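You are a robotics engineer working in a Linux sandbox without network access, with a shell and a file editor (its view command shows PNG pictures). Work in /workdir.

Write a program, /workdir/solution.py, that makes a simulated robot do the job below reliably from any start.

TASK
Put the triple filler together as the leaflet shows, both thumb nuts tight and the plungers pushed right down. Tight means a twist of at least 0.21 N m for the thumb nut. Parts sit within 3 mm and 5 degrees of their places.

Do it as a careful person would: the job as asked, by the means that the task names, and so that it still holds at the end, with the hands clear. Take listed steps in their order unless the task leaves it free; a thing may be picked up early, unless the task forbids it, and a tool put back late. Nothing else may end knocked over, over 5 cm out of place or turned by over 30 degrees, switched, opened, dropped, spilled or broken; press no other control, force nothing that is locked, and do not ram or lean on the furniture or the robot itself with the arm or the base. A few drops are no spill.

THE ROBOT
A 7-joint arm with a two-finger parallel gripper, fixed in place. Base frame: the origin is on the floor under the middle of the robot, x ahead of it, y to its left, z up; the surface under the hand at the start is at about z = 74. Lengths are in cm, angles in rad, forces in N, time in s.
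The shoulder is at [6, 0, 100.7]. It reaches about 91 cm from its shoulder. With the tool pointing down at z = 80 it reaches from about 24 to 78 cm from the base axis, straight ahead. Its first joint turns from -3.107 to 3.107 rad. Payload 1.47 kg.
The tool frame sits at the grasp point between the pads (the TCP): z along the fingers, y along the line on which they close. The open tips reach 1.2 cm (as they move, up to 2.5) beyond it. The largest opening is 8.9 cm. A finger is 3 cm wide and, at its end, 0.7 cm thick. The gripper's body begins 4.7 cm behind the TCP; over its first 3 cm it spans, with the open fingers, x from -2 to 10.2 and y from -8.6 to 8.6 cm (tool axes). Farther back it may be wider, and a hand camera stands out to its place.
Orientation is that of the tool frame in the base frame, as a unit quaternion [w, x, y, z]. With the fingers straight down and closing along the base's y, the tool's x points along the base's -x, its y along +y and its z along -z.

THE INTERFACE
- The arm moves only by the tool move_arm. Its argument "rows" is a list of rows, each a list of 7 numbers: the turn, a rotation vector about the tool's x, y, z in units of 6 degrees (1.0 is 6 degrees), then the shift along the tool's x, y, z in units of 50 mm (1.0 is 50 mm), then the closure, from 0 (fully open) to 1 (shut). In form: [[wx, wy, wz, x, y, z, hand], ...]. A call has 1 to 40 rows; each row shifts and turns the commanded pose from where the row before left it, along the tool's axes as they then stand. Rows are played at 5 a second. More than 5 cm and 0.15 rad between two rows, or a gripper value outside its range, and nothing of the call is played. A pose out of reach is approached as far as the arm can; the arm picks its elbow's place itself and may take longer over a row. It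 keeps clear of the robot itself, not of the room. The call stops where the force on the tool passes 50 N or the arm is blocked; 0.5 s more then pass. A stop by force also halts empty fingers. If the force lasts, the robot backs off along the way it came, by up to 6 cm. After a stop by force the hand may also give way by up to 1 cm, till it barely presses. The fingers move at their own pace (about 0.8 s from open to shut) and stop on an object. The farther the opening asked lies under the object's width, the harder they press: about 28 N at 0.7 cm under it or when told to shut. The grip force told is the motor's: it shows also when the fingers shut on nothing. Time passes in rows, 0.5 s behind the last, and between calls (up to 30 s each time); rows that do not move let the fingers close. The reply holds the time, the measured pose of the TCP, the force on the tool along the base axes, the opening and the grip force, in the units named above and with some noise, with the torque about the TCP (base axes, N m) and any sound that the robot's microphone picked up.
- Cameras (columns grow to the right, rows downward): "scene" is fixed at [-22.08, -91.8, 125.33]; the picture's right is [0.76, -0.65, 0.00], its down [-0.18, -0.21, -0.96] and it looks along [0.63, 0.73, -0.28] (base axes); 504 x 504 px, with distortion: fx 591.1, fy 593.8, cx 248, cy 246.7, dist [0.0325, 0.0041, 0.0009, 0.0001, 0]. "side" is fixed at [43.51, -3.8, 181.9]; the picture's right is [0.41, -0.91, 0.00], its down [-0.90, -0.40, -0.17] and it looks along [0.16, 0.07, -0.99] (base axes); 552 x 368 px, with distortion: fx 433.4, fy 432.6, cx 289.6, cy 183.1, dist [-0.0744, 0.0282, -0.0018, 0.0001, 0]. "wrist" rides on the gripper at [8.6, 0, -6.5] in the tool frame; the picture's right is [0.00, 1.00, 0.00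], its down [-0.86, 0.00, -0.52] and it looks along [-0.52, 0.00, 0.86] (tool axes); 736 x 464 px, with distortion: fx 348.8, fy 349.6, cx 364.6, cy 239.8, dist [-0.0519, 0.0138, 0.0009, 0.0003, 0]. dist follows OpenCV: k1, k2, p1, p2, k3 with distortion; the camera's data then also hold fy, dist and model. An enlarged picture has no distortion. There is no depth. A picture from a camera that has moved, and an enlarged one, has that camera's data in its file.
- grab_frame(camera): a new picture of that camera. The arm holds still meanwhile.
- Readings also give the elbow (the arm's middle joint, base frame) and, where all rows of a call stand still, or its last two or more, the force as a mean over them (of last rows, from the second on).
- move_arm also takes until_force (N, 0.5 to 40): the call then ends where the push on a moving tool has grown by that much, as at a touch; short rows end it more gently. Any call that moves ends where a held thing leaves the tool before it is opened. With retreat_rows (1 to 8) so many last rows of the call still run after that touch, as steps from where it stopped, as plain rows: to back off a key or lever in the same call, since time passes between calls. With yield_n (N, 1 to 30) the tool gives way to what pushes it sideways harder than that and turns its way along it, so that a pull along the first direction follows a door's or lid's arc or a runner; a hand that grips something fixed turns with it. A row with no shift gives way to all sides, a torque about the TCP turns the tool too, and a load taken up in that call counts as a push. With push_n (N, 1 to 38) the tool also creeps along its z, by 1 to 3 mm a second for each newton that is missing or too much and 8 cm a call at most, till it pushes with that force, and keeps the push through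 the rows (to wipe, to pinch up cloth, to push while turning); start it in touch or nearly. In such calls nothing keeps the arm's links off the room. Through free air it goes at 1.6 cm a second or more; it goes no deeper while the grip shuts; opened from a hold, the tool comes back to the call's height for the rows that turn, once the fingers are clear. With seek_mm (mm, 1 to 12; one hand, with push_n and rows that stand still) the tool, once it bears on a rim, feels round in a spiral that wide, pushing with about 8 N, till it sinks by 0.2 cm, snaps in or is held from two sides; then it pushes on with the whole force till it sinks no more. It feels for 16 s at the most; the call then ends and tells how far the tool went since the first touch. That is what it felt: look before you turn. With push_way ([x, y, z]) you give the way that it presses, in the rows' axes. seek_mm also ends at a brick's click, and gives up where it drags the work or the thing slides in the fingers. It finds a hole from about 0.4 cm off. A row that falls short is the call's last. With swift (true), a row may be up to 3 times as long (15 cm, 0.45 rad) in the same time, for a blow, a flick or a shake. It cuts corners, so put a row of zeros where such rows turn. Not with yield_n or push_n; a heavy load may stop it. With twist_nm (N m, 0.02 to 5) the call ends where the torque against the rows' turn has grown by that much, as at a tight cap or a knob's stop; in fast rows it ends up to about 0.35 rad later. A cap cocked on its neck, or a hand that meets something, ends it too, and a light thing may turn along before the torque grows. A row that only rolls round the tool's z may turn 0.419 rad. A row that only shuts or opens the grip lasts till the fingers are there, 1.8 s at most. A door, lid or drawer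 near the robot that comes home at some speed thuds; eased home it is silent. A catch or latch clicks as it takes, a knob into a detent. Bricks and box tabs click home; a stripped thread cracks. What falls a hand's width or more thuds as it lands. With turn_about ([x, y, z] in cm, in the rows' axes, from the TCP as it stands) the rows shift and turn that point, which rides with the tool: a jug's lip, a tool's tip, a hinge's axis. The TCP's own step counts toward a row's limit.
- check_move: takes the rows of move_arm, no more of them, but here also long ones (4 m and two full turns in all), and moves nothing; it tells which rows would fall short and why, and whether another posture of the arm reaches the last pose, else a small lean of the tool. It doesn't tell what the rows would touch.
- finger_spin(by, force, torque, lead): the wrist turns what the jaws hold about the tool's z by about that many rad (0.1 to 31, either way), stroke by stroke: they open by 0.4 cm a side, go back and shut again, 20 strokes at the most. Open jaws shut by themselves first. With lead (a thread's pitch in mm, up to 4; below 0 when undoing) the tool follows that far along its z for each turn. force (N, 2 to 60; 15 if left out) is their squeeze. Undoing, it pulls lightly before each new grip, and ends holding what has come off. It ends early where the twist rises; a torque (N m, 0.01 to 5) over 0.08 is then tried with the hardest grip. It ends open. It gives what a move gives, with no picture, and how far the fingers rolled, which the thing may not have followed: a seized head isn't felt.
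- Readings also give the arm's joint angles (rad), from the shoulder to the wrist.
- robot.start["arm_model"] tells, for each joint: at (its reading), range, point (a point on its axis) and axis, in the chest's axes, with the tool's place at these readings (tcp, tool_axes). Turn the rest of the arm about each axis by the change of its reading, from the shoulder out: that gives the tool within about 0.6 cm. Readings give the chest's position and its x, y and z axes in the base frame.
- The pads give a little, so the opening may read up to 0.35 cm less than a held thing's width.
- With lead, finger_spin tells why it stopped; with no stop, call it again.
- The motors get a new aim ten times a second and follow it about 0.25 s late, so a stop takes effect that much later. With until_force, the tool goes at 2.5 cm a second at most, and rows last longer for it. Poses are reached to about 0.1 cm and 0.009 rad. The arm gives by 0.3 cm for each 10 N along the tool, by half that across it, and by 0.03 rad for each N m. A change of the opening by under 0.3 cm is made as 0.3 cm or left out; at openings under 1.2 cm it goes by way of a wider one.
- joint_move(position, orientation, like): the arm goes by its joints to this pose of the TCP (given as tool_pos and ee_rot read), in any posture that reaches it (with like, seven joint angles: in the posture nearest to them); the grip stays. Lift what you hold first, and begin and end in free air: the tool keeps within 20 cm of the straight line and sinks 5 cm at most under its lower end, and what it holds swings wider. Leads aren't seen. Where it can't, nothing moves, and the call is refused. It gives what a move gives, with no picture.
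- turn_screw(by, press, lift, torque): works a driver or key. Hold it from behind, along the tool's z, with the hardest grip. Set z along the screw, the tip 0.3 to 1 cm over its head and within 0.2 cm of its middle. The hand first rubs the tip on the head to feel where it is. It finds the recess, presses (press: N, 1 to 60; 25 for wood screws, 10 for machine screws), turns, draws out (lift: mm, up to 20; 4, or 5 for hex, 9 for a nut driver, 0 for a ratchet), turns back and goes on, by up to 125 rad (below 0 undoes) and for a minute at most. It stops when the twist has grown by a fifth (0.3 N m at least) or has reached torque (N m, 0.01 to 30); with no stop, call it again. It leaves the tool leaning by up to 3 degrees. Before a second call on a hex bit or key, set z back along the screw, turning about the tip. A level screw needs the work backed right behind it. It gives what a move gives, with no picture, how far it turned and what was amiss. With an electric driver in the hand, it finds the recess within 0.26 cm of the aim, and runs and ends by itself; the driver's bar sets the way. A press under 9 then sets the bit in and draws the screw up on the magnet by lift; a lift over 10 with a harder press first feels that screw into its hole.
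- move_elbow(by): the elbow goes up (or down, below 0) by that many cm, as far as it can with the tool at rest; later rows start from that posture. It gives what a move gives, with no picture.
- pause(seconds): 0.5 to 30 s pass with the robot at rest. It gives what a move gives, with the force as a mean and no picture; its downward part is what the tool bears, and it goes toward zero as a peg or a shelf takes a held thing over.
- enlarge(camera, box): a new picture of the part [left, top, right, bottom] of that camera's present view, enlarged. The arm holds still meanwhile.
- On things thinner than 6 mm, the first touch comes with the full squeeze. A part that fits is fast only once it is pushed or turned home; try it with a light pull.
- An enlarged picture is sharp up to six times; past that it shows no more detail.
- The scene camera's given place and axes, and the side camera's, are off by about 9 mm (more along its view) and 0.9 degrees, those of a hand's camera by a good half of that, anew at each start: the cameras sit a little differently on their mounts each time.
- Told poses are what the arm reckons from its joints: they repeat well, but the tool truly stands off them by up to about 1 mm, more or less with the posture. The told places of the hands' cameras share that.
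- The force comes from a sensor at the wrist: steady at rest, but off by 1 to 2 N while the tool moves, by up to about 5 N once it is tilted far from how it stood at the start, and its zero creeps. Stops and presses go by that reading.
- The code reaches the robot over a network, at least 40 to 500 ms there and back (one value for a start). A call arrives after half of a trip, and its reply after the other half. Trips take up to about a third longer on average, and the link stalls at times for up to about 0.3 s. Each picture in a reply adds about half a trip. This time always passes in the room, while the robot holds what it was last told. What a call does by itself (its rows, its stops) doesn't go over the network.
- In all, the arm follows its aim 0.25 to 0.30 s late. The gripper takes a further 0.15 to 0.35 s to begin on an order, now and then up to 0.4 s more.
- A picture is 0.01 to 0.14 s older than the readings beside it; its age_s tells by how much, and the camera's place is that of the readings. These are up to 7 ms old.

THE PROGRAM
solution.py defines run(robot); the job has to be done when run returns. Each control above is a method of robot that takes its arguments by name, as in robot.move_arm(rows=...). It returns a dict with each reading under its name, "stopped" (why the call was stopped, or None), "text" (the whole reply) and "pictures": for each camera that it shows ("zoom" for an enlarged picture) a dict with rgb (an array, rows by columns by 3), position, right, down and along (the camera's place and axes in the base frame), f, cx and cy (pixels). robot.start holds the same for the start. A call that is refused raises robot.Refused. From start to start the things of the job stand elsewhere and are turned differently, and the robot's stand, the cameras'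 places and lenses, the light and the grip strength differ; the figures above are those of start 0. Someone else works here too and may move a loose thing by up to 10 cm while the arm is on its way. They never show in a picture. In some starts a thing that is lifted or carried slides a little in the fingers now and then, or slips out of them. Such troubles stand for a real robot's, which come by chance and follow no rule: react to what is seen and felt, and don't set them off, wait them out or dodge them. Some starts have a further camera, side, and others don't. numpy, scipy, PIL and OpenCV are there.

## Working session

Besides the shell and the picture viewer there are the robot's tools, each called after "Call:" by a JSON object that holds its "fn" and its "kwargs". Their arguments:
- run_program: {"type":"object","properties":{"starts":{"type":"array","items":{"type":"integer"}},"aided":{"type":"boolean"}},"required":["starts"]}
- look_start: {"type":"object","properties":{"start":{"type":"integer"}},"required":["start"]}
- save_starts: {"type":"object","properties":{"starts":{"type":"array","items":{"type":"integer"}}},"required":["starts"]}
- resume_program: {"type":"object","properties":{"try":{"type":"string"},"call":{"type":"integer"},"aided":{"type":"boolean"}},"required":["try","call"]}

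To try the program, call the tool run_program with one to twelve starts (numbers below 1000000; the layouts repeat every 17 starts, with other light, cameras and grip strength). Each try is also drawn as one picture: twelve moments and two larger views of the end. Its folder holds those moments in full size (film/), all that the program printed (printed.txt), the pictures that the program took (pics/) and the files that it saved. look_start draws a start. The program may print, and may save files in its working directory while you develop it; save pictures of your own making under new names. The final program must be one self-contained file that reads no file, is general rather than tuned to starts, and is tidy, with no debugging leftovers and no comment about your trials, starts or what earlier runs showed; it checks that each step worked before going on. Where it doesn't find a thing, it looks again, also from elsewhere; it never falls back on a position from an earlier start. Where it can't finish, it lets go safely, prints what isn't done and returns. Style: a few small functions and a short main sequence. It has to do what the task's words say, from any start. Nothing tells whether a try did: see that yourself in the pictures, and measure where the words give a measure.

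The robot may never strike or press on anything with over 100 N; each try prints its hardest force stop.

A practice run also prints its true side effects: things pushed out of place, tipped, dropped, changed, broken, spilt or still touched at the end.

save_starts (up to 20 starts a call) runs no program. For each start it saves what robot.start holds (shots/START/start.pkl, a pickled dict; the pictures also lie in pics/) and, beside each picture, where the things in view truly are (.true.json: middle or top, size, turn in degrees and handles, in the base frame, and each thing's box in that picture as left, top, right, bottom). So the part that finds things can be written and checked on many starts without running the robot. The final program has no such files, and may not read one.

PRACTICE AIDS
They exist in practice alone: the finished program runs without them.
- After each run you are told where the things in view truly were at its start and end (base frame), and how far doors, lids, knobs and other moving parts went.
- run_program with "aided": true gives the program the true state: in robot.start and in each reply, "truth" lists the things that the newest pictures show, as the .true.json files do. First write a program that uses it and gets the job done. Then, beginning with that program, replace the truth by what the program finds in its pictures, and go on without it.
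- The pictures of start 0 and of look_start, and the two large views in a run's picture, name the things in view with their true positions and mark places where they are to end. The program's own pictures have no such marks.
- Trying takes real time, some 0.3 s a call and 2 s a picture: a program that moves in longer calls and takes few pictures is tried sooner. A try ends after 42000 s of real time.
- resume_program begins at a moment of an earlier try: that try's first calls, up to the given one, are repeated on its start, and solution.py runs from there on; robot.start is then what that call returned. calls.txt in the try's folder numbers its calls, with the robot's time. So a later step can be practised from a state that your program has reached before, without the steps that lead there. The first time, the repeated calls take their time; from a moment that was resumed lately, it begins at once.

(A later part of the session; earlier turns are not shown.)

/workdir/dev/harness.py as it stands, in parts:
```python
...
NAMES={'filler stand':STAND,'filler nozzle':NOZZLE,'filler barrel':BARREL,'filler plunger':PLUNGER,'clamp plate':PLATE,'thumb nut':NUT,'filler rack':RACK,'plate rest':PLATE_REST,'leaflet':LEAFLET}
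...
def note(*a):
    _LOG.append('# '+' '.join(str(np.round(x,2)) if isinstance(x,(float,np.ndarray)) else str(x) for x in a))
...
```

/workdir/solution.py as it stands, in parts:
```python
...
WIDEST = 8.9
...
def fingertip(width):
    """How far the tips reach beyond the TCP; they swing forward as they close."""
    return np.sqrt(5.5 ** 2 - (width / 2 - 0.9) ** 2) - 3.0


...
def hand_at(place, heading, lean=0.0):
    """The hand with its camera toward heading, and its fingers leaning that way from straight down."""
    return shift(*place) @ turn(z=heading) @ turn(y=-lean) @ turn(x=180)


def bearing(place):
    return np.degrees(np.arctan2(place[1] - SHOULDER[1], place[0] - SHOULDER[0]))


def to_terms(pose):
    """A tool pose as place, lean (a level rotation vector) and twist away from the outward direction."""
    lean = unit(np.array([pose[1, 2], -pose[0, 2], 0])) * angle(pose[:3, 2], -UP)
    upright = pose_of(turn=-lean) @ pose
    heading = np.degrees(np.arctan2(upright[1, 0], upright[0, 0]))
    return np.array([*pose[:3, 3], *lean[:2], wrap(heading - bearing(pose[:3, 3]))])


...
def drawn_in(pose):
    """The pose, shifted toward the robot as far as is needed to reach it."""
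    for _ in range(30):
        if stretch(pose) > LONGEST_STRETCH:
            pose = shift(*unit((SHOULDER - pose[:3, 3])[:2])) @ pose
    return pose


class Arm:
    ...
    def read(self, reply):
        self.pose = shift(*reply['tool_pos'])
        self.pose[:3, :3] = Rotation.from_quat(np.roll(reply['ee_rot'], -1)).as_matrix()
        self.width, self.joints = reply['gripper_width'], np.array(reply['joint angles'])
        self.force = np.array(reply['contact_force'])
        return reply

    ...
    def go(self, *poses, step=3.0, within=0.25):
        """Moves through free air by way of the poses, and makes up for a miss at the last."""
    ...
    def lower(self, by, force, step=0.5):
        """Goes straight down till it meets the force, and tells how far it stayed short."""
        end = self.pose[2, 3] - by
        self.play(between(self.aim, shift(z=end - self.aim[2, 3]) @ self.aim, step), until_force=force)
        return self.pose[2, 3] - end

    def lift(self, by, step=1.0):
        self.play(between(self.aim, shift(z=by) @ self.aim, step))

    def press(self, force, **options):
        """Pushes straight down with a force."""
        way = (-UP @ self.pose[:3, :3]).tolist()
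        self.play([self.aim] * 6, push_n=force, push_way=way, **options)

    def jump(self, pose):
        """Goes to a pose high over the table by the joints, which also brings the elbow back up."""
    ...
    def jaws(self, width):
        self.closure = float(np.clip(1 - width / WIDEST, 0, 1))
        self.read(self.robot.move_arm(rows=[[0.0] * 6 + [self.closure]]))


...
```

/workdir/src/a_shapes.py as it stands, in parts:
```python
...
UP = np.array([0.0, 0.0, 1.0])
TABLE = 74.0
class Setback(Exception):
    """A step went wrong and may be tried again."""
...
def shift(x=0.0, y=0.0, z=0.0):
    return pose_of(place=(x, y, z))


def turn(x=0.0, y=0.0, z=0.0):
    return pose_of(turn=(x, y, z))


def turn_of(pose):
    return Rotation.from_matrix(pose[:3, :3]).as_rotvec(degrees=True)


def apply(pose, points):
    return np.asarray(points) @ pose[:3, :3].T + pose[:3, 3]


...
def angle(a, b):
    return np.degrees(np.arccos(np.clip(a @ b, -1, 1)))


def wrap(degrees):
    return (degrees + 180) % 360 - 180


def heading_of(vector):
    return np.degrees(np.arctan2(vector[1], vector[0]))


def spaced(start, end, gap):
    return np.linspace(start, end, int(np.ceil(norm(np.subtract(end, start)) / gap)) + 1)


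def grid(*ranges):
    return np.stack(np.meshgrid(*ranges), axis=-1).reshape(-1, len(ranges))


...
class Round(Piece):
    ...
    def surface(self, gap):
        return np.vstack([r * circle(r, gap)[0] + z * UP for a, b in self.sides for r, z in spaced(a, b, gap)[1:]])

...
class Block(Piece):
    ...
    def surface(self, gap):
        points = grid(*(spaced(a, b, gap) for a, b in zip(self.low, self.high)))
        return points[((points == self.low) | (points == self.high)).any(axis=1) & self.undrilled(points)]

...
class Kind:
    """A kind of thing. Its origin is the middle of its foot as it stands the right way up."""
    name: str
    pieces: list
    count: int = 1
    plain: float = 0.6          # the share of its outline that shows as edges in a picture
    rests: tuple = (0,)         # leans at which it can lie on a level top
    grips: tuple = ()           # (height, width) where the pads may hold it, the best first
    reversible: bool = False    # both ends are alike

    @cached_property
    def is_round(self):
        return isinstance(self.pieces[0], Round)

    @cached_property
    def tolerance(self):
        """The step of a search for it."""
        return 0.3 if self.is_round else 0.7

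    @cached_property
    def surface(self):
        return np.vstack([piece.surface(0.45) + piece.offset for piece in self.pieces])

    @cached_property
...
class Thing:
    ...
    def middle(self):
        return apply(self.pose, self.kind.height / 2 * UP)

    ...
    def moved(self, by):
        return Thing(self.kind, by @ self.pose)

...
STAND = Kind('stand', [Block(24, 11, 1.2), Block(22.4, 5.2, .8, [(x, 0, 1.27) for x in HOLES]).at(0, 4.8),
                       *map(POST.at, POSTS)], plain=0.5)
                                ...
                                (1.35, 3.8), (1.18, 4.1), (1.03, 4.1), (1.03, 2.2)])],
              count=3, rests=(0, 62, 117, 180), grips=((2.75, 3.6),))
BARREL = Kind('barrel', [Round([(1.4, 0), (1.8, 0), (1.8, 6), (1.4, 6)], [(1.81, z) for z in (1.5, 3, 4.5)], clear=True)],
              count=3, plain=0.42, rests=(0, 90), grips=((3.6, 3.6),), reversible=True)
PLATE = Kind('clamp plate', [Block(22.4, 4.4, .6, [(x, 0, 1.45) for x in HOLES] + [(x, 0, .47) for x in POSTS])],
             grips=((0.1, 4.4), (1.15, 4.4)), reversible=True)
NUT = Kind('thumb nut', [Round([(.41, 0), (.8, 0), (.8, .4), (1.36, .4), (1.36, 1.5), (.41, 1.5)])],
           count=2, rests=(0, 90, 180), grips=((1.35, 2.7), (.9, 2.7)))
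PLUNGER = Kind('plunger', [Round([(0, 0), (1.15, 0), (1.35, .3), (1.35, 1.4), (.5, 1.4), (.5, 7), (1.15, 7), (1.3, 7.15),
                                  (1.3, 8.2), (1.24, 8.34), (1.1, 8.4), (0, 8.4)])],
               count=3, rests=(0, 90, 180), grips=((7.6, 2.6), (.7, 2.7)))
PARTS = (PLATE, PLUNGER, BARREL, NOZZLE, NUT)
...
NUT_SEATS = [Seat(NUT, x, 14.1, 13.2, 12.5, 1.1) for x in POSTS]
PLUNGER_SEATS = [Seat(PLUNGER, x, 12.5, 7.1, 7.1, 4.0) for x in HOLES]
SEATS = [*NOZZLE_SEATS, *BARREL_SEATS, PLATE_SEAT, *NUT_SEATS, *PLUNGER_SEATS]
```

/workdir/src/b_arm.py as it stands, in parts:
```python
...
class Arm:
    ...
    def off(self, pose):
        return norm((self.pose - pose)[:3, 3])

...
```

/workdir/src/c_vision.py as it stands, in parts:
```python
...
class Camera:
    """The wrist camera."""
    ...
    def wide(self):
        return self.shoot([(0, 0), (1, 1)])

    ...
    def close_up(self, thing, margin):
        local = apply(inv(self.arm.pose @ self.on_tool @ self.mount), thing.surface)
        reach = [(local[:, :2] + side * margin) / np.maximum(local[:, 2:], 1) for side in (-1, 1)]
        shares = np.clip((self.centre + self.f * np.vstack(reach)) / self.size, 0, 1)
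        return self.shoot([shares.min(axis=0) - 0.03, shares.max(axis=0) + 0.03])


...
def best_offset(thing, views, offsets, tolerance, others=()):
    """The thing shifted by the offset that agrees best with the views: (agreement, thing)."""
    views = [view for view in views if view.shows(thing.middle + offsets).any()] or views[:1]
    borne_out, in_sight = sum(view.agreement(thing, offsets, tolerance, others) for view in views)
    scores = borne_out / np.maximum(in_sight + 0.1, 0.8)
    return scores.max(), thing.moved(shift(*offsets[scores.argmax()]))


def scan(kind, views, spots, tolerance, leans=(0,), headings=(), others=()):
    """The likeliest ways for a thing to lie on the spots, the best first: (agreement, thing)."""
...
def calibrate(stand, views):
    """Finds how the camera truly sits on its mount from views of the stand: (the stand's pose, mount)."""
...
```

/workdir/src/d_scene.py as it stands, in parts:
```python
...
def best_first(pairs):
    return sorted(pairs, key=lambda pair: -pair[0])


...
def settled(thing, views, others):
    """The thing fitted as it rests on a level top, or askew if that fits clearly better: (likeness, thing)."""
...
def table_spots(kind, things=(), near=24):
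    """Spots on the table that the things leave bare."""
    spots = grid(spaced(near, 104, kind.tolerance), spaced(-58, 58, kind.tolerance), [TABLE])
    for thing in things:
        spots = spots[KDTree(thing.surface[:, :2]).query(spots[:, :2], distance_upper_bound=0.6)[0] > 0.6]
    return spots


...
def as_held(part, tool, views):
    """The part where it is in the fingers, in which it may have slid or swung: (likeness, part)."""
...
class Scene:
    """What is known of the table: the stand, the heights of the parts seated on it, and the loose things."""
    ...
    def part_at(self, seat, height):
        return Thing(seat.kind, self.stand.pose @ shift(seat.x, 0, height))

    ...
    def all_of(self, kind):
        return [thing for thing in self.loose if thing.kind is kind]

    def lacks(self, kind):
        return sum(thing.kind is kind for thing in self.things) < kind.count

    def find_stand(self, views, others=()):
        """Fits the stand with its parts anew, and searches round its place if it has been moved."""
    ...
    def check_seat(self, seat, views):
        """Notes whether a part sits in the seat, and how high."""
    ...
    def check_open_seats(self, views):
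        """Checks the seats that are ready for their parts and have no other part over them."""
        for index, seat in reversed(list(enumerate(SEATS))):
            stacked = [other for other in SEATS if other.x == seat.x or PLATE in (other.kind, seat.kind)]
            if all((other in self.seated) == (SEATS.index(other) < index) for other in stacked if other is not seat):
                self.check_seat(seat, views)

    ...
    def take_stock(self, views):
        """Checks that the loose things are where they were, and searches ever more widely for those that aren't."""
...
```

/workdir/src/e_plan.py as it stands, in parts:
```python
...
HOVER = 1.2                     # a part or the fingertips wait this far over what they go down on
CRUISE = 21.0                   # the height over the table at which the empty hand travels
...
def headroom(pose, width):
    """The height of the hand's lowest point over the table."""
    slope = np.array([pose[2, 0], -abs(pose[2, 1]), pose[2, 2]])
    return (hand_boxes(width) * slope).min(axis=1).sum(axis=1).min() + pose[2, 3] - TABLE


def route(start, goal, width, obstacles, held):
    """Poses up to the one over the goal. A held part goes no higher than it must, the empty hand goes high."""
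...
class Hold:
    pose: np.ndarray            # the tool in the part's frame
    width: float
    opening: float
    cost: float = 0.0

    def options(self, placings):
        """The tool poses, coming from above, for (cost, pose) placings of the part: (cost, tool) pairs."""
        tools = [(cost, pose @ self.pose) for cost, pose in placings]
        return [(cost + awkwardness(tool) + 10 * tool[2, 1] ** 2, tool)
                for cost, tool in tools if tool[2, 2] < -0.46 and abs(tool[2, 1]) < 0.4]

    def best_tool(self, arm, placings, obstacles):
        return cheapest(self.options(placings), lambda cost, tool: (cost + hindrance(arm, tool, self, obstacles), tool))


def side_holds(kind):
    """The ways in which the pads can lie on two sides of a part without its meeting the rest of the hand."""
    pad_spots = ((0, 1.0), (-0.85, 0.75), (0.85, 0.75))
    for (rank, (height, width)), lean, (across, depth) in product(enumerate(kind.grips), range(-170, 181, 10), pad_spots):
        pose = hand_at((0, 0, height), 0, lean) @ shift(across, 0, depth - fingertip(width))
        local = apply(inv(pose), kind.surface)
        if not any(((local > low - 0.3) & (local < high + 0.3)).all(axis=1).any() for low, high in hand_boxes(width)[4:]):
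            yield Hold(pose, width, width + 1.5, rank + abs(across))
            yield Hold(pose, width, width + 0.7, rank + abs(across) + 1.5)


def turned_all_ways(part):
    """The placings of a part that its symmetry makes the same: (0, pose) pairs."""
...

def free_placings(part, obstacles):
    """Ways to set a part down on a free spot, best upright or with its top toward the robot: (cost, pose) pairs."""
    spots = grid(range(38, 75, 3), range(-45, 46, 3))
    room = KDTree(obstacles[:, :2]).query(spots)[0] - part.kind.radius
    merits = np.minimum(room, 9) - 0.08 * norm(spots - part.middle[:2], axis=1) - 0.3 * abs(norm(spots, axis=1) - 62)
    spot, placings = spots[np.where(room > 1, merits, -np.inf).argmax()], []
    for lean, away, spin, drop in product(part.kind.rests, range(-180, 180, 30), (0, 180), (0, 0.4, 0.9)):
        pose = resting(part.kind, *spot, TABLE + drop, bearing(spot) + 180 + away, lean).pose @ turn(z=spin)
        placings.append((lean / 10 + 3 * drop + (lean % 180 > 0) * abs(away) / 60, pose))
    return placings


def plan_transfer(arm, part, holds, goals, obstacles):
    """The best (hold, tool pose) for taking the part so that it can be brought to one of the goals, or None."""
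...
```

```bash
cd /workdir && python3 - <<'E'
p=open('src/e_plan.py').read()
p=p.replace('''    cost: float = 0.0
''','''    cost: float = 0.0
    is_firm: bool = True        # the part keeps its pose as the pads close on it
''')
p=p.replace('''    for (rank, (height, width)), lean, (across, depth) in product(enumerate(kind.grips), range(-170, 181, 10), pad_spots):
        pose = hand_at((0, 0, height), 0, lean) @ shift(across, 0, depth - fingertip(width))''','''    for (rank, (x, z)), lean, (across, depth) in product(enumerate(kind.grips), range(-170, 181, 10), pad_spots):
        pose = hand_at((x, 0, z), 0, lean) @ shift(across, 0, depth - fingertip(width))''')
p=p.replace("    pad_spots = ((0, 1.0), (-0.85, 0.75), (0.85, 0.75))","    width, pad_spots = kind.width, ((0, 1.0), (-0.85, 0.75), (0.85, 0.75))")
p=p.replace('''def free_placings(part, obstacles):''','''def rough_holds(part):
    """Holds across a part from any side as it lies, good enough to get it out of a corner."""
    pose = turned_all_ways(part)[0][1]
    for aslant, lean in product(range(0, 360, 15), (0, 20, 40, 60)):
        tool = hand_at(part.middle, part.heading + aslant, lean)
        sides = apply(inv(tool), part.surface)[:, 1]
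        width = np.ptp(sides)
        if width < WIDEST - 0.4:
            tool = tool @ shift(0.85 * (lean > 0), sides.min() + width / 2, 1.0 - fingertip(width))
            tool = shift(z=max(0, 0.2 - headroom(tool, width))) @ tool
            yield Hold(inv(pose) @ tool, width, min(width + 1.2, WIDEST), abs(wrap(4 * aslant)) / 60, is_firm=False)


def free_placings(part, leans, obstacles):''').replace("product(part.kind.rests, range(-180","product(leans, range(-180")
p=p.replace("np.minimum(room, 9) - 0.08 * norm(spots - part.middle[:2], axis=1) - 0.3 * abs(norm(spots, axis=1) - 62)","np.minimum(room, 7) - 0.1 * norm(spots - part.middle[:2], axis=1) - ((norm(spots, axis=1) - 62) / 9) ** 2")
open('src/e_plan.py','w').write(p)
s=open('src/a_shapes.py').read()
s=s.replace("# (height, width) where the pads may hold it, the best first","# (x, z) where the pads may hold it, the best first")
s=s.replace("grips=((2.75, 3.6),)","grips=((0, 2.75),)").replace("grips=((3.6, 3.6),)","grips=((0, 3.6),)").replace("grips=((0.1, 4.4), (1.15, 4.4))","grips=((0, .1), (0, 1.15), (4, 1.15), (-4, 1.15))").replace("grips=((1.35, 2.7), (.9, 2.7))","grips=((0, 1.35), (0, .9))").replace("grips=((7.6, 2.6), (.7, 2.7))","grips=((0, 7.6), (0, .7))")
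s=s.replace('''    @cached_property
    def radius(self):''','''    @cached_property
    def width(self):
        return np.ptp(self.surface[:, 1])

    @cached_property
    def radius(self):''')
open('src/a_shapes.py','w').write(s)
E
cat > src/f_steps.py <<'E'
# ---------------------------------------------------------------- the work place

TOUCH = 6.0                     # N, a force that ends a careful move
LOOKOUTS = [(52, 26, 120, 38), (56, 0, 120, 38), (52, -26, 120, 38)]    # the camera's place and the hand's lean
LOOKOUT_CHANGES = [(0, 0, 0, 0), (14, 8, -4, -18), (-10, -8, -4, -4), (16, -8, -8, -4), (-4, 8, 0, -18)]


class Cell:
    """The arm with its camera, what it holds (in the tool's frame), and the scene before it."""

    def __init__(self, robot):
        self.arm = Arm(robot)
        self.camera = Camera(self.arm)
        self.scene = self.held = self.hold = None

    def overview(self, attempt, take_views):
        """Views from three places high over the table, which differ from attempt to attempt."""
        views = []
        lookouts = np.add(LOOKOUTS, LOOKOUT_CHANGES[attempt % len(LOOKOUT_CHANGES)])
        for *eye, lean in lookouts if self.arm.pose[1, 3] > 0 else lookouts[::-1]:
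            self.arm.jump(drawn_in(hand_at(eye, 0, lean) @ shift(*-self.camera.on_tool[:3, 3])))
            views += take_views()
        return views

    def calibrate_camera(self):
        """Finds the stand and, by looking at it from all round, how the camera sits on the hand."""
        for attempt in range(len(LOOKOUT_CHANGES)):
            views = self.overview(attempt, self.camera.wide)
            for _, stand in scan(STAND, views, table_spots(STAND), STAND.tolerance)[:1]:
                stand, _ = fit(stand, views, reaches=(1, .7, .5, .3))
                for twist in (-100, 0, 100):
                    self.arm.jump(drawn_in(hand_at(stand.middle + 16 * UP, bearing(stand.middle) + twist)))
                    views += self.camera.close_up(stand, 2)
                stand.pose, correction = calibrate(stand, views)
                for view in views:
                    view.pose = view.pose @ correction
                if min(fit(stand, [view], freedom=FIXED, reaches=(.08,))[1] for view in (views[1], *views[3:])) > 0.35:
                    self.camera.mount, self.scene = correction, Scene(stand)
                    return
        raise Setback('the stand was not found')

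    def survey(self, attempt):
        self.rise()
        views = self.overview(attempt, self.camera.quarters)
        self.scene.find_stand(views)
        self.scene.check_open_seats(views)
        self.scene.take_stock(views)

    def rise(self):
        """Takes the empty hand straight up, clear of everything."""
        by = TABLE + CRUISE + 6 - self.arm.aim[2, 3]
        if by > 0:
            self.arm.go(*(drawn_in(shift(z=z) @ self.arm.aim) for z in spaced(0, by, 1.5)[1:]), within=3)

    def travel(self, goal):
        """Goes to a tool pose; it feels its way down, and all the way when it carries a part."""
        arm = self.arm
        is_near = arm.off(goal) < 1 and norm(turn_of(goal @ inv(arm.pose))) < 4
        way = [] if is_near else route(arm.aim, goal, arm.width, self.scene.obstacles(), self.held)
        if way and not self.held:
            arm.go(*way, within=1)
        arm.go(*(way if self.held else []), goal, within=0.1, until_force=TOUCH)

    def look_again(self, part):
        """The part as a close look shows it."""
        views, others = self.camera.close_up(part, 1.5), [thing for thing in self.scene.things if thing is not part]
        nearby = best_offset(part, views, grid(spaced(-1, 1, 0.15), spaced(-1, 1, 0.15), [0]), 0.2, others)[1]
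        likeness, seen = best_first(settled(guess, views, others) for guess in (part, nearby))[0]
        if likeness < LIKELY or norm(seen.surface - part.surface, axis=1).max() > 1.2:
            raise Setback(f'the {part.kind.name} is not where it was')
        return seen

    def check_held(self):
        part = self.held.moved(self.arm.pose)
        views = self.camera.close_up(part, 1.0)
        likeness, part = as_held(self.held.moved(self.arm.pose), self.arm.pose, views)
        if likeness < 0.35 or self.arm.width < 1:
            raise Setback(f'the {part.kind.name} is no longer held properly')
        self.held = part.moved(inv(self.arm.pose))

    def check_stand(self):
        views = self.camera.wide()
        self.scene.find_stand(views, [self.held.moved(self.arm.pose)] if self.held else [])


# ---------------------------------------------------------------- handling parts

def pick(cell, part, hold, tool):
    arm = cell.arm
    above = max(3.5, part.surface[:, 2].max() - TABLE - headroom(tool, hold.opening) + HOVER)
    arm.jaws(hold.opening)
    cell.travel(shift(z=above) @ tool)
    seen = cell.look_again(part)
    tool = seen.pose @ inv(part.pose) @ tool
    tool = shift(z=max(0, 0.12 - headroom(tool, hold.width))) @ tool
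    arm.go(shift(z=above) @ tool, within=0.1)
    if arm.lower(arm.pose[2, 3] - tool[2, 3], TOUCH) > 0.3:
        raise Setback(f'the fingers met something at the {part.kind.name}')
    arm.jaws(0)
    if arm.width < 0.8 or (hold.is_firm and abs(arm.width - hold.width) > 0.4):
        arm.jaws(hold.opening)
        raise Setback(f'the fingers missed the {part.kind.name}')
    seen = seen.moved(shift(*-apply(inv(arm.pose), seen.middle)[1] * arm.pose[:3, 1]))
    gripped, support = fit(seen, cell.camera.close_up(seen, 1.0), reaches=(.25, .15, .1, .08))
    cell.scene.loose.remove(part)
    cell.hold, cell.held = hold, (gripped if support > LIKELY * part.kind.plain else seen).moved(inv(arm.pose))


def release(cell):
    """Opens the fingers and lifts them off the part, which it returns."""
    part, cell.held = cell.held.moved(cell.arm.pose), None
    cell.arm.jaws(cell.hold.opening)
    cell.scene.loose.append(part)
    cell.arm.lift(4)
    return part


def goal_for(cell, placings):
    """Of the placings, the one to which the held part can best be brought."""
    _, tool = cell.hold.best_tool(cell.arm, placings, cell.scene.obstacles())
    if tool is None:
        raise Setback(f'there is no room to put the {cell.held.kind.name} down')
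    return tool @ inv(cell.hold.pose)


def tool_for(cell, goal):
    """The tool pose that brings the held part to the goal with the least change from the planned one."""
    planned = goal @ cell.hold.pose
    part = cell.held.moved(planned).pose
    if cell.held.kind.reversible and part[:3, 2] @ goal[:3, 2] < 0:
        part = part @ shift(z=cell.held.kind.height) @ turn(y=180)
    spin = heading_of((inv(goal) @ part)[:3, 0])
    return goal @ turn(z=spin if cell.held.kind.is_round else 180 * round(spin / 180)) @ inv(part) @ planned


def set_down(cell, placings):
    tool = tool_for(cell, goal_for(cell, placings))
    cell.travel(shift(z=HOVER) @ tool)
    cell.arm.lower(HOVER + 1, 3)
    part = release(cell)
    part.pose = shift(z=TABLE - part.surface[:, 2].min()) @ part.pose


def line_up(cell, seat):
    """Brings the held part over its seat, till a fresh look at both calls for no more than a small correction."""
    scene, height = cell.scene, seat.mouth - seat.let_go + HOVER
    for _ in range(4):
        on_stand = inv(scene.stand.pose) @ goal_for(cell, turned_all_ways(scene.part_at(seat, seat.let_go)))
        # The plate hides the stand from the camera, so it stops short at the side for the look.
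        aside = 8 * np.sign(apply(inv(scene.stand.pose), cell.arm.pose[:3, 3])[1]) * (seat.kind is PLATE)
        cell.travel(tool_for(cell, scene.stand.pose @ shift(0, aside, height) @ on_stand))
        cell.check_held()
        cell.check_stand()
        if cell.arm.off(tool_for(cell, scene.stand.pose @ shift(0, aside, height) @ on_stand)) < 0.6:
            return cell.arm.go(tool_for(cell, scene.stand.pose @ shift(z=height) @ on_stand), within=0.07, until_force=TOUCH)
    raise Setback(f'the {seat.kind.name} could not be lined up')


def insert(cell, seat):
    arm = cell.arm
    for attempt in range(3):
        line_up(cell, seat)
        arm.lower(cell.held.moved(arm.pose).foot - seat.let_go + 0.15, 5)
        if attempt and cell.held.moved(arm.pose).foot > seat.mouth - 0.4:
            arm.press(8, seek_mm=3)
            arm.lower(cell.held.moved(arm.pose).foot - seat.let_go + 0.15, 8)
        foot = cell.held.moved(arm.pose).foot
        if foot < max(seat.let_go + 0.45, seat.home + seat.slack):
            part = release(cell)
            cell.scene.check_seat(seat, cell.camera.close_up(part, 1.5))
            if seat not in cell.scene.seated:
                raise Setback(f'the {seat.kind.name} was not seen in its seat')
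            return cell.scene.loose.remove(part)
        arm.lift(seat.mouth + HOVER - foot)
    raise Setback(f'the {seat.kind.name} would not go in')


def choose_move(cell, seat):
    """A part for the seat, how to take it, and where to set it down if it can't go straight in."""
    scene, kind = cell.scene, seat.kind
    holds = list(side_holds(kind))
    for part in sorted(scene.all_of(kind), key=lambda part: norm(part.middle - scene.stand.middle)):
        obstacles = scene.obstacles(but=part)
        plan = plan_transfer(cell.arm, part, holds, turned_all_ways(scene.part_at(seat, seat.let_go)), obstacles)
        if plan:
            return part, *plan, None
        as_it_lies = [min(kind.rests, key=lambda lean: abs(lean - part.lean))]
        for ways, leans in ((holds, kind.rests), (rough_holds(part), as_it_lies)):
            placings = free_placings(part, leans, obstacles)
            plan = plan_transfer(cell.arm, part, ways, placings, obstacles)
            if plan:
                return part, *plan, placings
    raise Setback(f'no {kind.name} was found that the hand can take')


def fill(cell, seats):
    """Puts a part into each of the seats that is empty, in their order."""
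    for seat, _ in product(seats, range(6)):
        if seat not in cell.scene.seated:
            part, hold, tool, stopover = choose_move(cell, seat)
            pick(cell, part, hold, tool)
            set_down(cell, stopover) if stopover else insert(cell, seat)
            if _ == 5 and seat not in cell.scene.seated:
                raise Setback(f'the {seat.kind.name} could not be turned upright')


# ---------------------------------------------------------------- screwing and pushing

def hover_over(cell, seat, tips, width, opening):
    """Brings the upright hand over a seated part; returns the pose below that has the fingertips at a height."""
    hold = Hold(hand_at((0, 0, tips + fingertip(width)), 0), width, opening)
    cell.arm.jaws(opening)
    for _ in range(3):
        axis = cell.scene.part_at(seat, 0)
        _, tool = hold.best_tool(cell.arm, turned_all_ways(axis), cell.scene.obstacles(but=seat))
        if tool is None:
            break
        above = shift(z=cell.scene.seated[seat] + seat.kind.height + HOVER + 0.5 - tips)
        cell.travel(above @ tool)
        cell.check_stand()
        tool = shift(*cell.scene.part_at(seat, 0).middle - axis.middle) @ tool
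        if cell.arm.off(above @ tool) < 0.6:
            cell.arm.go(above @ tool, within=0.08)
            return tool
    raise Setback(f'the hand could not get over the {seat.kind.name}')


def screw(cell, seat, by):
    """Turns a nut down by so many rad or till it is tight; returns how far it turned and whether it is tight."""
    arm, rolled, tight = cell.arm, 0.0, False
    tool = hover_over(cell, seat, seat.home + 0.65, NUT.width, NUT.width + 1.2)
    if arm.lower(arm.pose[2, 3] - tool[2, 3], TOUCH) > 0.3:
        raise Setback('the fingers met something at the thumb nut')
    for _ in range(8):
        if rolled < by - 1 and not tight:
            arm.lift(tool[2, 3] - arm.aim[2, 3])
            account = arm.spin(by=min(by - rolled, 15.5), force=15, torque=TIGHTEN, lead=PITCH)
            rolled += abs(float(re.search(r'fingers rolled: (\S+)', account)[1]))
            stalled = re.search(r'at about ([\d.]+) N m', account)
            tight = 'rose to the torque asked for' in account or bool(stalled and float(stalled[1]) >= TIGHT)
    arm.lift(4)
    return rolled, tight


def tighten_nuts(cell):
    """Runs one nut nearly down first and then works on both in turn, so that the plate stays level."""
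    fill(cell, SEATS[:-3])
    first, second = NUT_SEATS
    if cell.scene.seated[first] > first.home:
        screw(cell, first, 30)
        cell.scene.seated[first] = first.home
    previous = False
    for seat in [second, first] * 3:
        rolled, tight = screw(cell, seat, 70)
        cell.scene.seated[seat] = seat.home
        if tight and previous and rolled < 3:
            return
        previous = tight
    raise Setback('the thumb nuts are not tight')


def push_plungers(cell):
    fill(cell, SEATS)
    for seat in PLUNGER_SEATS:
        tool = hover_over(cell, seat, seat.home + PLUNGER.height, 0, 0)
        for force in (12, 25, 38):
            proud = cell.arm.lower(cell.arm.pose[2, 3] - tool[2, 3] + 1.5, force) - 1.5
            if proud < 0.15:
                break
        else:
            raise Setback('a plunger would not go right down')
        cell.scene.seated[seat] = seat.home
        cell.arm.lift(2)


def inspect(cell):
    """Withdraws the hand and checks that the nuts and plungers are seen at their places."""
    cell.rise()
    cell.survey(0)
    if any(cell.scene.seated.get(seat) != seat.home for seat in SEATS):
        raise Setback('not all parts are seen in their places')


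# ---------------------------------------------------------------- the job

def empty_hand(cell):
    if cell.held and cell.arm.width > 0.8:
        part = cell.held.moved(cell.arm.pose)
        set_down(cell, free_placings(part, part.kind.rests, cell.scene.obstacles()))
    cell.held = None


def persist(cell, step, *arguments, tries=10):
    """Does a step; after a setback it frees the hand, looks over the whole table and tries again."""
    for attempt in range(tries):
        try:
            if attempt:
                empty_hand(cell)
                cell.survey(attempt - 1)
            return step(cell, *arguments)
        except Setback as setback:
            print(f'Setback: {setback}')
    raise Setback(f'{tries} tries failed')


def run(robot):
    cell = Cell(robot)
    try:
        cell.calibrate_camera()
        persist(cell, Cell.survey, 0)
        for count in range(1, len(SEATS) - 2):
            persist(cell, fill, SEATS[:count])
        persist(cell, tighten_nuts)
        for count in range(len(SEATS) - 2, len(SEATS) + 1):
            persist(cell, fill, SEATS[:count])
        persist(cell, push_plungers)
        persist(cell, inspect, tries=2)
        print('The filler is assembled.')
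    except Setback as setback:
        print(f'Not finished: {setback}')
E
cat >> dev/harness.py <<'E'
def _fmt(x):
    if isinstance(x,Thing): return '%s%s l%.1f h%.1f'%(x.kind.name[-6:],np.round(x.middle,2).tolist(),x.lean,x.heading)
    if isinstance(x,Seat): return 'seat(%s %g)'%(x.kind.name[-6:],x.x)
    if isinstance(x,Hold): return 'hold(c%.1f l%.0f%s)'%(x.cost,angle(x.pose[:3,2],-UP),'' if x.is_firm else ' rough')
    if isinstance(x,np.ndarray) and x.shape==(4,4): return str(np.round(to_terms(x),1).tolist())
    if isinstance(x,tuple): return ' '.join(map(_fmt,x))
    if isinstance(x,(bool,int,np.bool_)): return str(x)
    if isinstance(x,(float,np.floating)): return '%.2f'%x
    return ''
def _trace(owner,name,after=None,before=False):
    f=owner[name] if isinstance(owner,dict) else getattr(owner,name)
    def g(*a,**k):
        if before: note('>>>',name,_fmt(a))
        try: r=f(*a,**k)
        except Setback as e: note('!!!',name,e,after(*a) if after else ''); raise
        if not before or r is not None: note(name,_fmt(a),'->',_fmt(r),after(*a) if after else '')
        return r
    owner.__setitem__(name,g) if isinstance(owner,dict) else setattr(owner,name,g)
_FITS=[]; _fit=fit
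def fit(*a,**k):
    r=_fit(*a,**k); _FITS.append(r); del _FITS[:-6]; return r
def _last(n): return lambda *a:'fits '+' '.join('%.2f'%(q/t.kind.plain) for t,q in _FITS[-n:] if t.kind.name==_FITS[-1][0].kind.name)
_G=globals()
for _n in ('pick','insert','set_down','screw'): _trace(_G,_n,before=True)
_trace(_G,'as_held',_last(5)); _trace(Cell,'look_again',_last(4))
_trace(Scene,'find_stand',lambda s,*a:_fmt(s.stand)+' '+_last(5)())
_trace(Scene,'check_seat',lambda s,seat,*a:'%s foot %.2f off %.2f lean %.1f %s'%(s.seated.get(seat),_FITS[-1][0].foot,norm((_FITS[-1][0].middle-s.part_at(seat,0).middle)[:2]),_FITS[-1][0].lean,_last(1)()))
_admit=Scene.admit; _Q={}
def _adm(s,found,*a):
    _Q.update({id(t):l for l,t in found}); return _admit(s,found,*a)
Scene.admit=_adm
_trace(Scene,'take_stock',lambda s,*a:'; '.join('%s %d,%d,%.1f l%d q%.2f'%(t.kind.name[-4:],*t.middle[:2].round(),t.foot,t.lean,_Q[id(t)]) for t in s.loose)+' LACKS '+','.join(k.name for k in NAMES.values() if s.lacks(k)))
_shoot=Camera.shoot
def _sh(s,*b):
    r=_shoot(s,*b)
    for p in _PICS[-len(b):]: p['mount']=s.mount
    return r
Camera.shoot=_sh
E
cat > dev/build.sh <<'E'
#!/bin/bash
cd /workdir; if [ "$1" = final ]; then cat src/[a-z]_*.py > solution.py; else cat src/[a-z]_*.py dev/harness.py > solution.py; fi; python3 -c "exec(open('solution.py').read())"; wc -l solution.py
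E
chmod +x dev/build.sh; dev/build.sh; df -h /workdir | tail -1; du -sh runs
```

```text
1487 solution.py
/dev/vda        252G  2.3G   79G   3% /
805M	runs
```

Call:
{"fn": "run_program", "kwargs": {"starts": [0], "aided": true}}

```text
start 0: the program ran to its end; ended at 721 s after 279 calls; force stops 0; side effects: none; picture: runs/011_start0/film.png
truly, at the start (base frame, cm): filler stand middle [51.6, 6.0, 81.1], turned -87.0 degrees; filler nozzle middle [65.9, -0.4, 76.0], turned 108.0 degrees; filler barrel middle [55.5, -12.1, 77.0], turned -31.0 degrees; filler plunger middle [55.5, 37.6, 78.2], turned -165.0 degrees; filler nozzle middle [78.1, 21.9, 76.0], turned -96.0 degrees; filler barrel middle [62.4, -7.9, 77.0], turned 117.0 degrees; filler plunger middle [53.1, 23.6, 78.2], turned -132.0 degrees; filler nozzle middle [66.3, 12.4, 76.0], turned 133.0 degrees; filler barrel middle [71.7, -11.6, 77.0], turned -2.0 degrees; filler plunger middle [69.2, 23.4, 78.8], turned -94.0 degrees; clamp plate middle [71.1, -27.3, 75.9], turned -89.0 degrees; thumb nut middle [77.5, 12.6, 74.7], turned 142.0 degrees; thumb nut middle [78.1, 5.2, 74.7], turned -44.0 degrees; filler rack middle [66.2, 29.7, 75.7], turned -94.0 degrees
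truly, at the end (base frame, cm): filler stand middle [51.6, 6.0, 81.1], turned -87.0 degrees; filler nozzle middle [51.9, 1.1, 79.0], turned 149.0 degrees; filler barrel middle [51.9, 1.0, 82.9], turned -44.0 degrees; filler plunger middle [55.5, 37.6, 78.2], turned -165.0 degrees; filler nozzle middle [51.4, 11.0, 79.0], turned -26.0 degrees; filler barrel middle [51.7, 6.0, 82.9], turned -159.0 degrees; filler plunger middle [53.1, 23.6, 78.2], turned -132.0 degrees; filler nozzle middle [51.6, 6.0, 79.0], turned 122.0 degrees; filler barrel middle [51.4, 11.0, 82.9], turned 74.0 degrees; filler plunger middle [69.2, 23.4, 78.8], turned -94.0 degrees; clamp plate middle [51.6, 6.0, 86.2], turned 93.0 degrees; thumb nut middle [51.2, 15.8, 88.0], turned 143.0 degrees; thumb nut middle [52.1, -3.8, 88.0], turned -41.0 degrees; plate rest middle [71.1, -27.3, 74.8], turned -89.0 degrees; filler rack middle [66.2, 29.7, 75.7], turned -94.0 degrees; leaflet middle [94.2, 1.0, 87.3], turned -91.0 degrees
Setback: the barrel is not where it was
Traceback (most recent call last):
  File "solution.py", line 1445, in run
    try: _run(Spy(robot))
         ~~~~^^^^^^^^^^^^
  File "solution.py", line 1400, in run
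    persist(cell, tighten_nuts)
    ~~~~~~~^^^^^^^^^^^^^^^^^^^^
  File "solution.py", line 1387, in persist
    return step(cell, *arguments)
  File "solution.py", line 1337, in tighten_nuts
    screw(cell, first, 30)
    ~~~~~^^^^^^^^^^^^^^^^^
  File "solution.py", line 1463, in g
    try: r=f(*a,**k)
           ~^^^^^^^^
  File "solution.py", line 1324, in screw
    account = arm.spin(by=min(by - rolled, 15.5), force=15, torque=TIGHTEN, lead=PITCH)
                                                                   ^^^^^^^
NameError: name 'TIGHTEN' is not defined

cpu 62 s, 77 pics, 351 lines
```

```bash
cd /workdir && wc -l src/*; grep '^#' runs/011_start0/log.txt | sed 's/, /,/g' | cut -c3-420
```

```text
  327 src/a_shapes.py
  193 src/b_arm.py
  231 src/c_vision.py
  178 src/d_scene.py
  158 src/e_plan.py
  320 src/f_steps.py
 1407 total
find_stand   ->  stand[51.63,6.01,81.05] l0.0 h92.5 fits 1.45 1.19 1.27 1.29 1.28
check_seat  seat(nozzle 5)  ->  None foot 3.27 off 0.04 lean 0.1 fits 0.10
check_seat  seat(nozzle 0)  ->  None foot 3.54 off 0.18 lean 0.1 fits 0.17
check_seat  seat(nozzle -5)  ->  None foot 3.17 off 0.16 lean 0.1 fits 0.25
take_stock   ->  rack 66,30,0.0 l0 q1.12; flet 93,1,0.1 l29 q1.11; late 71,-27,1.6 l0 q1.13; nger 53,24,0.0 l0 q1.20; nger 55,38,0.0 l0 q1.15; nger 69,23,0.6 l0 q1.12; rrel 62,-8,0.0 l0 q1.25; rrel 56,-12,0.0 l0 q1.24; rrel 72,-12,0.0 l0 q1.15; zzle 66,0,0.0 l0 q1.05; zzle 66,12,0.0 l0 q1.01; zzle 78,22,0.0 l0 q0.90;  nut 78,5,0.0 l0 q1.17;  nut 78,13,0.0 l0 q1.14; rest 71,-27,0.0 l0 q1.00 LACKS 
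>>> pick  nozzle[65.93,-0.45,76.05] l0.0 h0.0 hold(c0.8 l0) [66.8,-0.4,78.4,-0.0,-0.0,3.9]
look_again  nozzle[65.93,-0.45,76.05] l0.0 h0.0 -> nozzle[65.95,-0.45,76.05] l0.0 h0.0 fits 1.31 1.30 1.30 1.33
>>> insert  seat(nozzle -5)
as_held nozzle[51.85,0.98,82.92] l0.1 h53.3 [52.4,1.7,85.3,0.1,0.0,45.3]  -> 1.30 nozzle[51.85,0.98,82.92] l0.1 h53.3 fits 1.30 1.34 1.37 1.35 1.36
find_stand    ->  stand[51.65,6.02,81.05] l0.0 h92.5 fits 1.55
check_seat  seat(nozzle -5)  ->  3.0 foot 3.11 off 0.04 lean 0.3 fits 1.21
>>> pick  nozzle[66.28,12.37,76.05] l0.0 h0.0 hold(c0.0 l0) [66.3,12.4,78.2,-0.0,-0.0,5.6]
look_again  nozzle[66.28,12.37,76.05] l0.0 h0.0 -> nozzle[66.27,12.35,76.05] l0.0 h0.0 fits 1.33 1.34 1.33 1.34
>>> insert  seat(nozzle 0)
as_held nozzle[51.69,6.02,82.79] l0.2 h-178.2 [51.7,6.0,85.0,0.2,-0.2,-5.0]  -> 1.36 nozzle[51.69,6.02,82.79] l0.2 h-178.2 fits 1.36 1.37 1.36 1.37 1.36
find_stand    ->  stand[51.67,6.01,81.05] l0.0 h92.5 fits 1.40
check_seat  seat(nozzle 0)  ->  3.0 foot 3.09 off 0.05 lean 0.3 fits 1.19
>>> pick  nozzle[78.13,21.9,76.05] l0.0 h0.0 hold(c0.8 l10) [77.0,21.7,78.3,1.8,-9.8,-6.6]
look_again  nozzle[78.13,21.9,76.05] l0.0 h0.0 -> nozzle[78.13,21.88,76.05] l0.0 h0.0 fits 1.35 1.35 1.35 1.35
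>>> insert  seat(nozzle 5)
as_held nozzle[51.52,11.02,82.81] l0.2 h57.1 [51.2,9.9,85.0,9.6,-2.0,65.2]  -> 1.24 nozzle[51.52,11.02,82.81] l0.2 h57.1 fits 1.24 1.21 1.21 1.21 1.20
find_stand    ->  stand[51.69,5.95,81.05] l0.0 h92.6 fits 1.07
check_seat  seat(nozzle 5)  ->  3.0 foot 3.07 off 0.11 lean 0.3 fits 1.26
>>> pick  barrel[62.36,-7.99,77.0] l0.0 h0.0 hold(c0.0 l0) [62.4,-8.0,79.0,-0.0,0.0,5.1]
!!! look_again the barrel is not where it was fits 0.11 0.18
!!! pick the barrel is not where it was 
find_stand   ->  stand[51.63,5.98,81.05] l0.0 h92.6 fits 1.07 1.16
check_seat  seat(barrel 5)  ->  None foot 5.91 off 0.04 lean 0.2 fits 0.42
check_seat  seat(barrel 0)  ->  None foot 5.93 off 0.02 lean 0.3 fits 0.54
check_seat  seat(barrel -5)  ->  None foot 5.92 off 0.06 lean 0.5 fits 0.55
check_seat  seat(nozzle 5)  ->  3.0 foot 2.99 off 0.05 lean 0.1 fits 1.16
check_seat  seat(nozzle 0)  ->  3.0 foot 3.02 off 0.02 lean 0.3 fits 1.17
check_seat  seat(nozzle -5)  ->  3.0 foot 3.03 off 0.09 lean 0.2 fits 1.19
take_stock   ->  rrel 56,-12,0.0 l0 q1.24; nger 53,24,0.0 l0 q1.17; rack 66,30,0.0 l0 q1.15; rrel 72,-12,0.0 l0 q1.15;  nut 78,5,0.0 l0 q1.14; nger 55,38,0.0 l0 q1.12;  nut 78,13,0.0 l0 q1.11; nger 69,23,0.6 l0 q1.10; late 71,-27,1.6 l0 q1.08; flet 93,1,0.1 l29 q1.06; rrel 64,-16,0.0 l0 q1.18; rest 71,-27,0.0 l0 q1.00 LACKS 
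>>> pick  barrel[55.54,-12.19,77.0] l0.0 h0.0 hold(c0.0 l0) [55.5,-12.2,79.0,-0.0,0.0,-15.0]
look_again  barrel[55.54,-12.19,77.0] l0.0 h0.0 -> barrel[55.55,-12.12,77.0] l0.0 h0.0 fits 1.30 1.30 1.30 1.30
>>> insert  seat(barrel -5)
as_held barrel[51.86,0.98,85.32] l0.1 h-111.2 [51.9,1.0,87.4,0.1,-0.0,-43.5]  -> 1.30 barrel[51.86,0.98,85.32] l0.1 h-111.2 fits 1.30 1.29 1.28 0.98 1.19
find_stand    ->  stand[51.66,6.05,81.05] l0.0 h92.6 fits 1.30
check_seat  seat(barrel -5)  ->  5.9 foot 5.90 off 0.06 lean 0.0 fits 1.59
>>> pick  barrel[63.95,-15.62,77.0] l0.0 h0.0 hold(c0.0 l0) [64.0,-15.6,79.0,-0.0,0.0,3.2]
look_again  barrel[63.95,-15.62,77.0] l0.0 h0.0 -> barrel[63.96,-15.56,77.0] l0.0 h0.0 fits 1.33 1.34 1.33 1.34
>>> insert  seat(barrel 0)
as_held barrel[51.68,6.01,85.28] l0.3 h-144.5 [51.6,6.0,87.3,-0.0,-0.4,54.8]  -> 1.26 barrel[51.68,6.01,85.28] l0.3 h-144.5 fits 1.26 1.23 0.95 0.99 1.24
find_stand    ->  stand[51.68,6.06,81.05] l0.0 h92.6 fits 1.13
check_seat  seat(barrel 0)  ->  5.9 foot 5.92 off 0.06 lean 0.1 fits 1.52
>>> pick  barrel[71.71,-11.69,77.0] l0.0 h0.0 hold(c0.0 l0) [71.7,-11.7,79.0,-0.0,0.0,-3.3]
look_again  barrel[71.71,-11.69,77.0] l0.0 h0.0 -> barrel[71.71,-11.62,77.0] l0.0 h0.0 fits 1.35 1.32 1.35 1.32
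>>> insert  seat(barrel 5)
as_held barrel[51.53,11.02,85.27] l0.1 h137.6 [51.5,11.0,87.2,0.1,-0.4,49.0]  -> 1.25 barrel[51.53,11.02,85.27] l0.1 h137.6 fits 1.25 1.25 0.95 1.26 0.97
find_stand    ->  stand[51.68,6.02,81.05] l0.0 h92.6 fits 0.84 0.83 0.83 0.84 0.51
check_seat  seat(barrel 5)  ->  5.9 foot 5.90 off 0.02 lean 0.1 fits 1.52
>>> pick   plate[71.16,-27.33,75.9] l0.0 h91.2 hold(c1.0 l10) [71.2,-27.1,78.1,-10.0,-0.2,-66.2]
look_again   plate[71.16,-27.33,75.9] l0.0 h91.2 ->  plate[71.16,-27.27,75.9] l0.0 h91.1 fits 1.17 1.18 1.17 1.18
>>> insert  seat( plate 0)
as_held  plate[59.72,6.46,89.55] l0.1 h-87.1 [59.7,6.2,91.7,9.6,0.5,86.3]  -> 1.35  plate[59.72,6.46,89.55] l0.1 h-87.1 fits 1.35 1.38 1.37 1.37 1.37
find_stand    ->  stand[51.64,6.02,81.05] l0.0 h92.8 fits 1.14
check_seat  seat( plate 0)  ->  11.9 foot 11.93 off 0.05 lean 0.1 fits 1.37
>>> pick  mb nut[78.05,5.2,74.75] l0.0 h0.0 hold(c0.8 l10) [76.9,5.2,76.9,0.2,-10.0,-3.3]
look_again  mb nut[78.05,5.2,74.75] l0.0 h0.0 -> mb nut[78.05,5.24,74.75] l0.0 h0.0 fits 1.22 1.25 1.22 1.25
>>> insert  seat(mb nut -9.85)
as_held mb nut[52.12,-3.85,90.04] l0.2 h20.3 [51.0,-3.9,92.3,0.5,-10.0,7.8]  -> 1.31 mb nut[52.12,-3.85,90.04] l0.2 h20.3 fits 1.31 1.44 1.44 1.44 1.42
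find_stand    ->  stand[51.67,6.03,81.05] l0.0 h92.6 fits 1.24
check_seat  seat(mb nut -9.85)  ->  13.410225822818163 foot 13.41 off 0.07 lean 0.0 fits 1.37
>>> pick  mb nut[77.52,12.6,74.75] l0.0 h0.0 hold(c0.8 l10) [78.0,12.7,77.2,2.9,-9.6,6.5]
look_again  mb nut[77.52,12.6,74.75] l0.0 h0.0 -> mb nut[77.53,12.62,74.75] l0.0 h0.0 fits 1.30 1.32 1.30 1.32
>>> insert  seat(mb nut 9.85)
as_held mb nut[51.17,15.88,90.0] l0.2 h-144.9 [51.7,16.1,92.4,2.9,-9.7,-1.6]  -> 1.34 mb nut[51.17,15.88,90.0] l0.2 h-144.9 fits 1.34 1.37 1.37 1.37 1.37
find_stand    ->  stand[51.67,5.97,81.05] l0.0 h92.7 fits 1.09
check_seat  seat(mb nut 9.85)  ->  13.415291175655526 foot 13.42 off 0.13 lean 0.1 fits 1.45
>>> screw  seat(mb nut -9.85) 30
find_stand    ->  stand[51.63,6.0,81.05] l0.0 h92.6 fits 1.09 1.19
```

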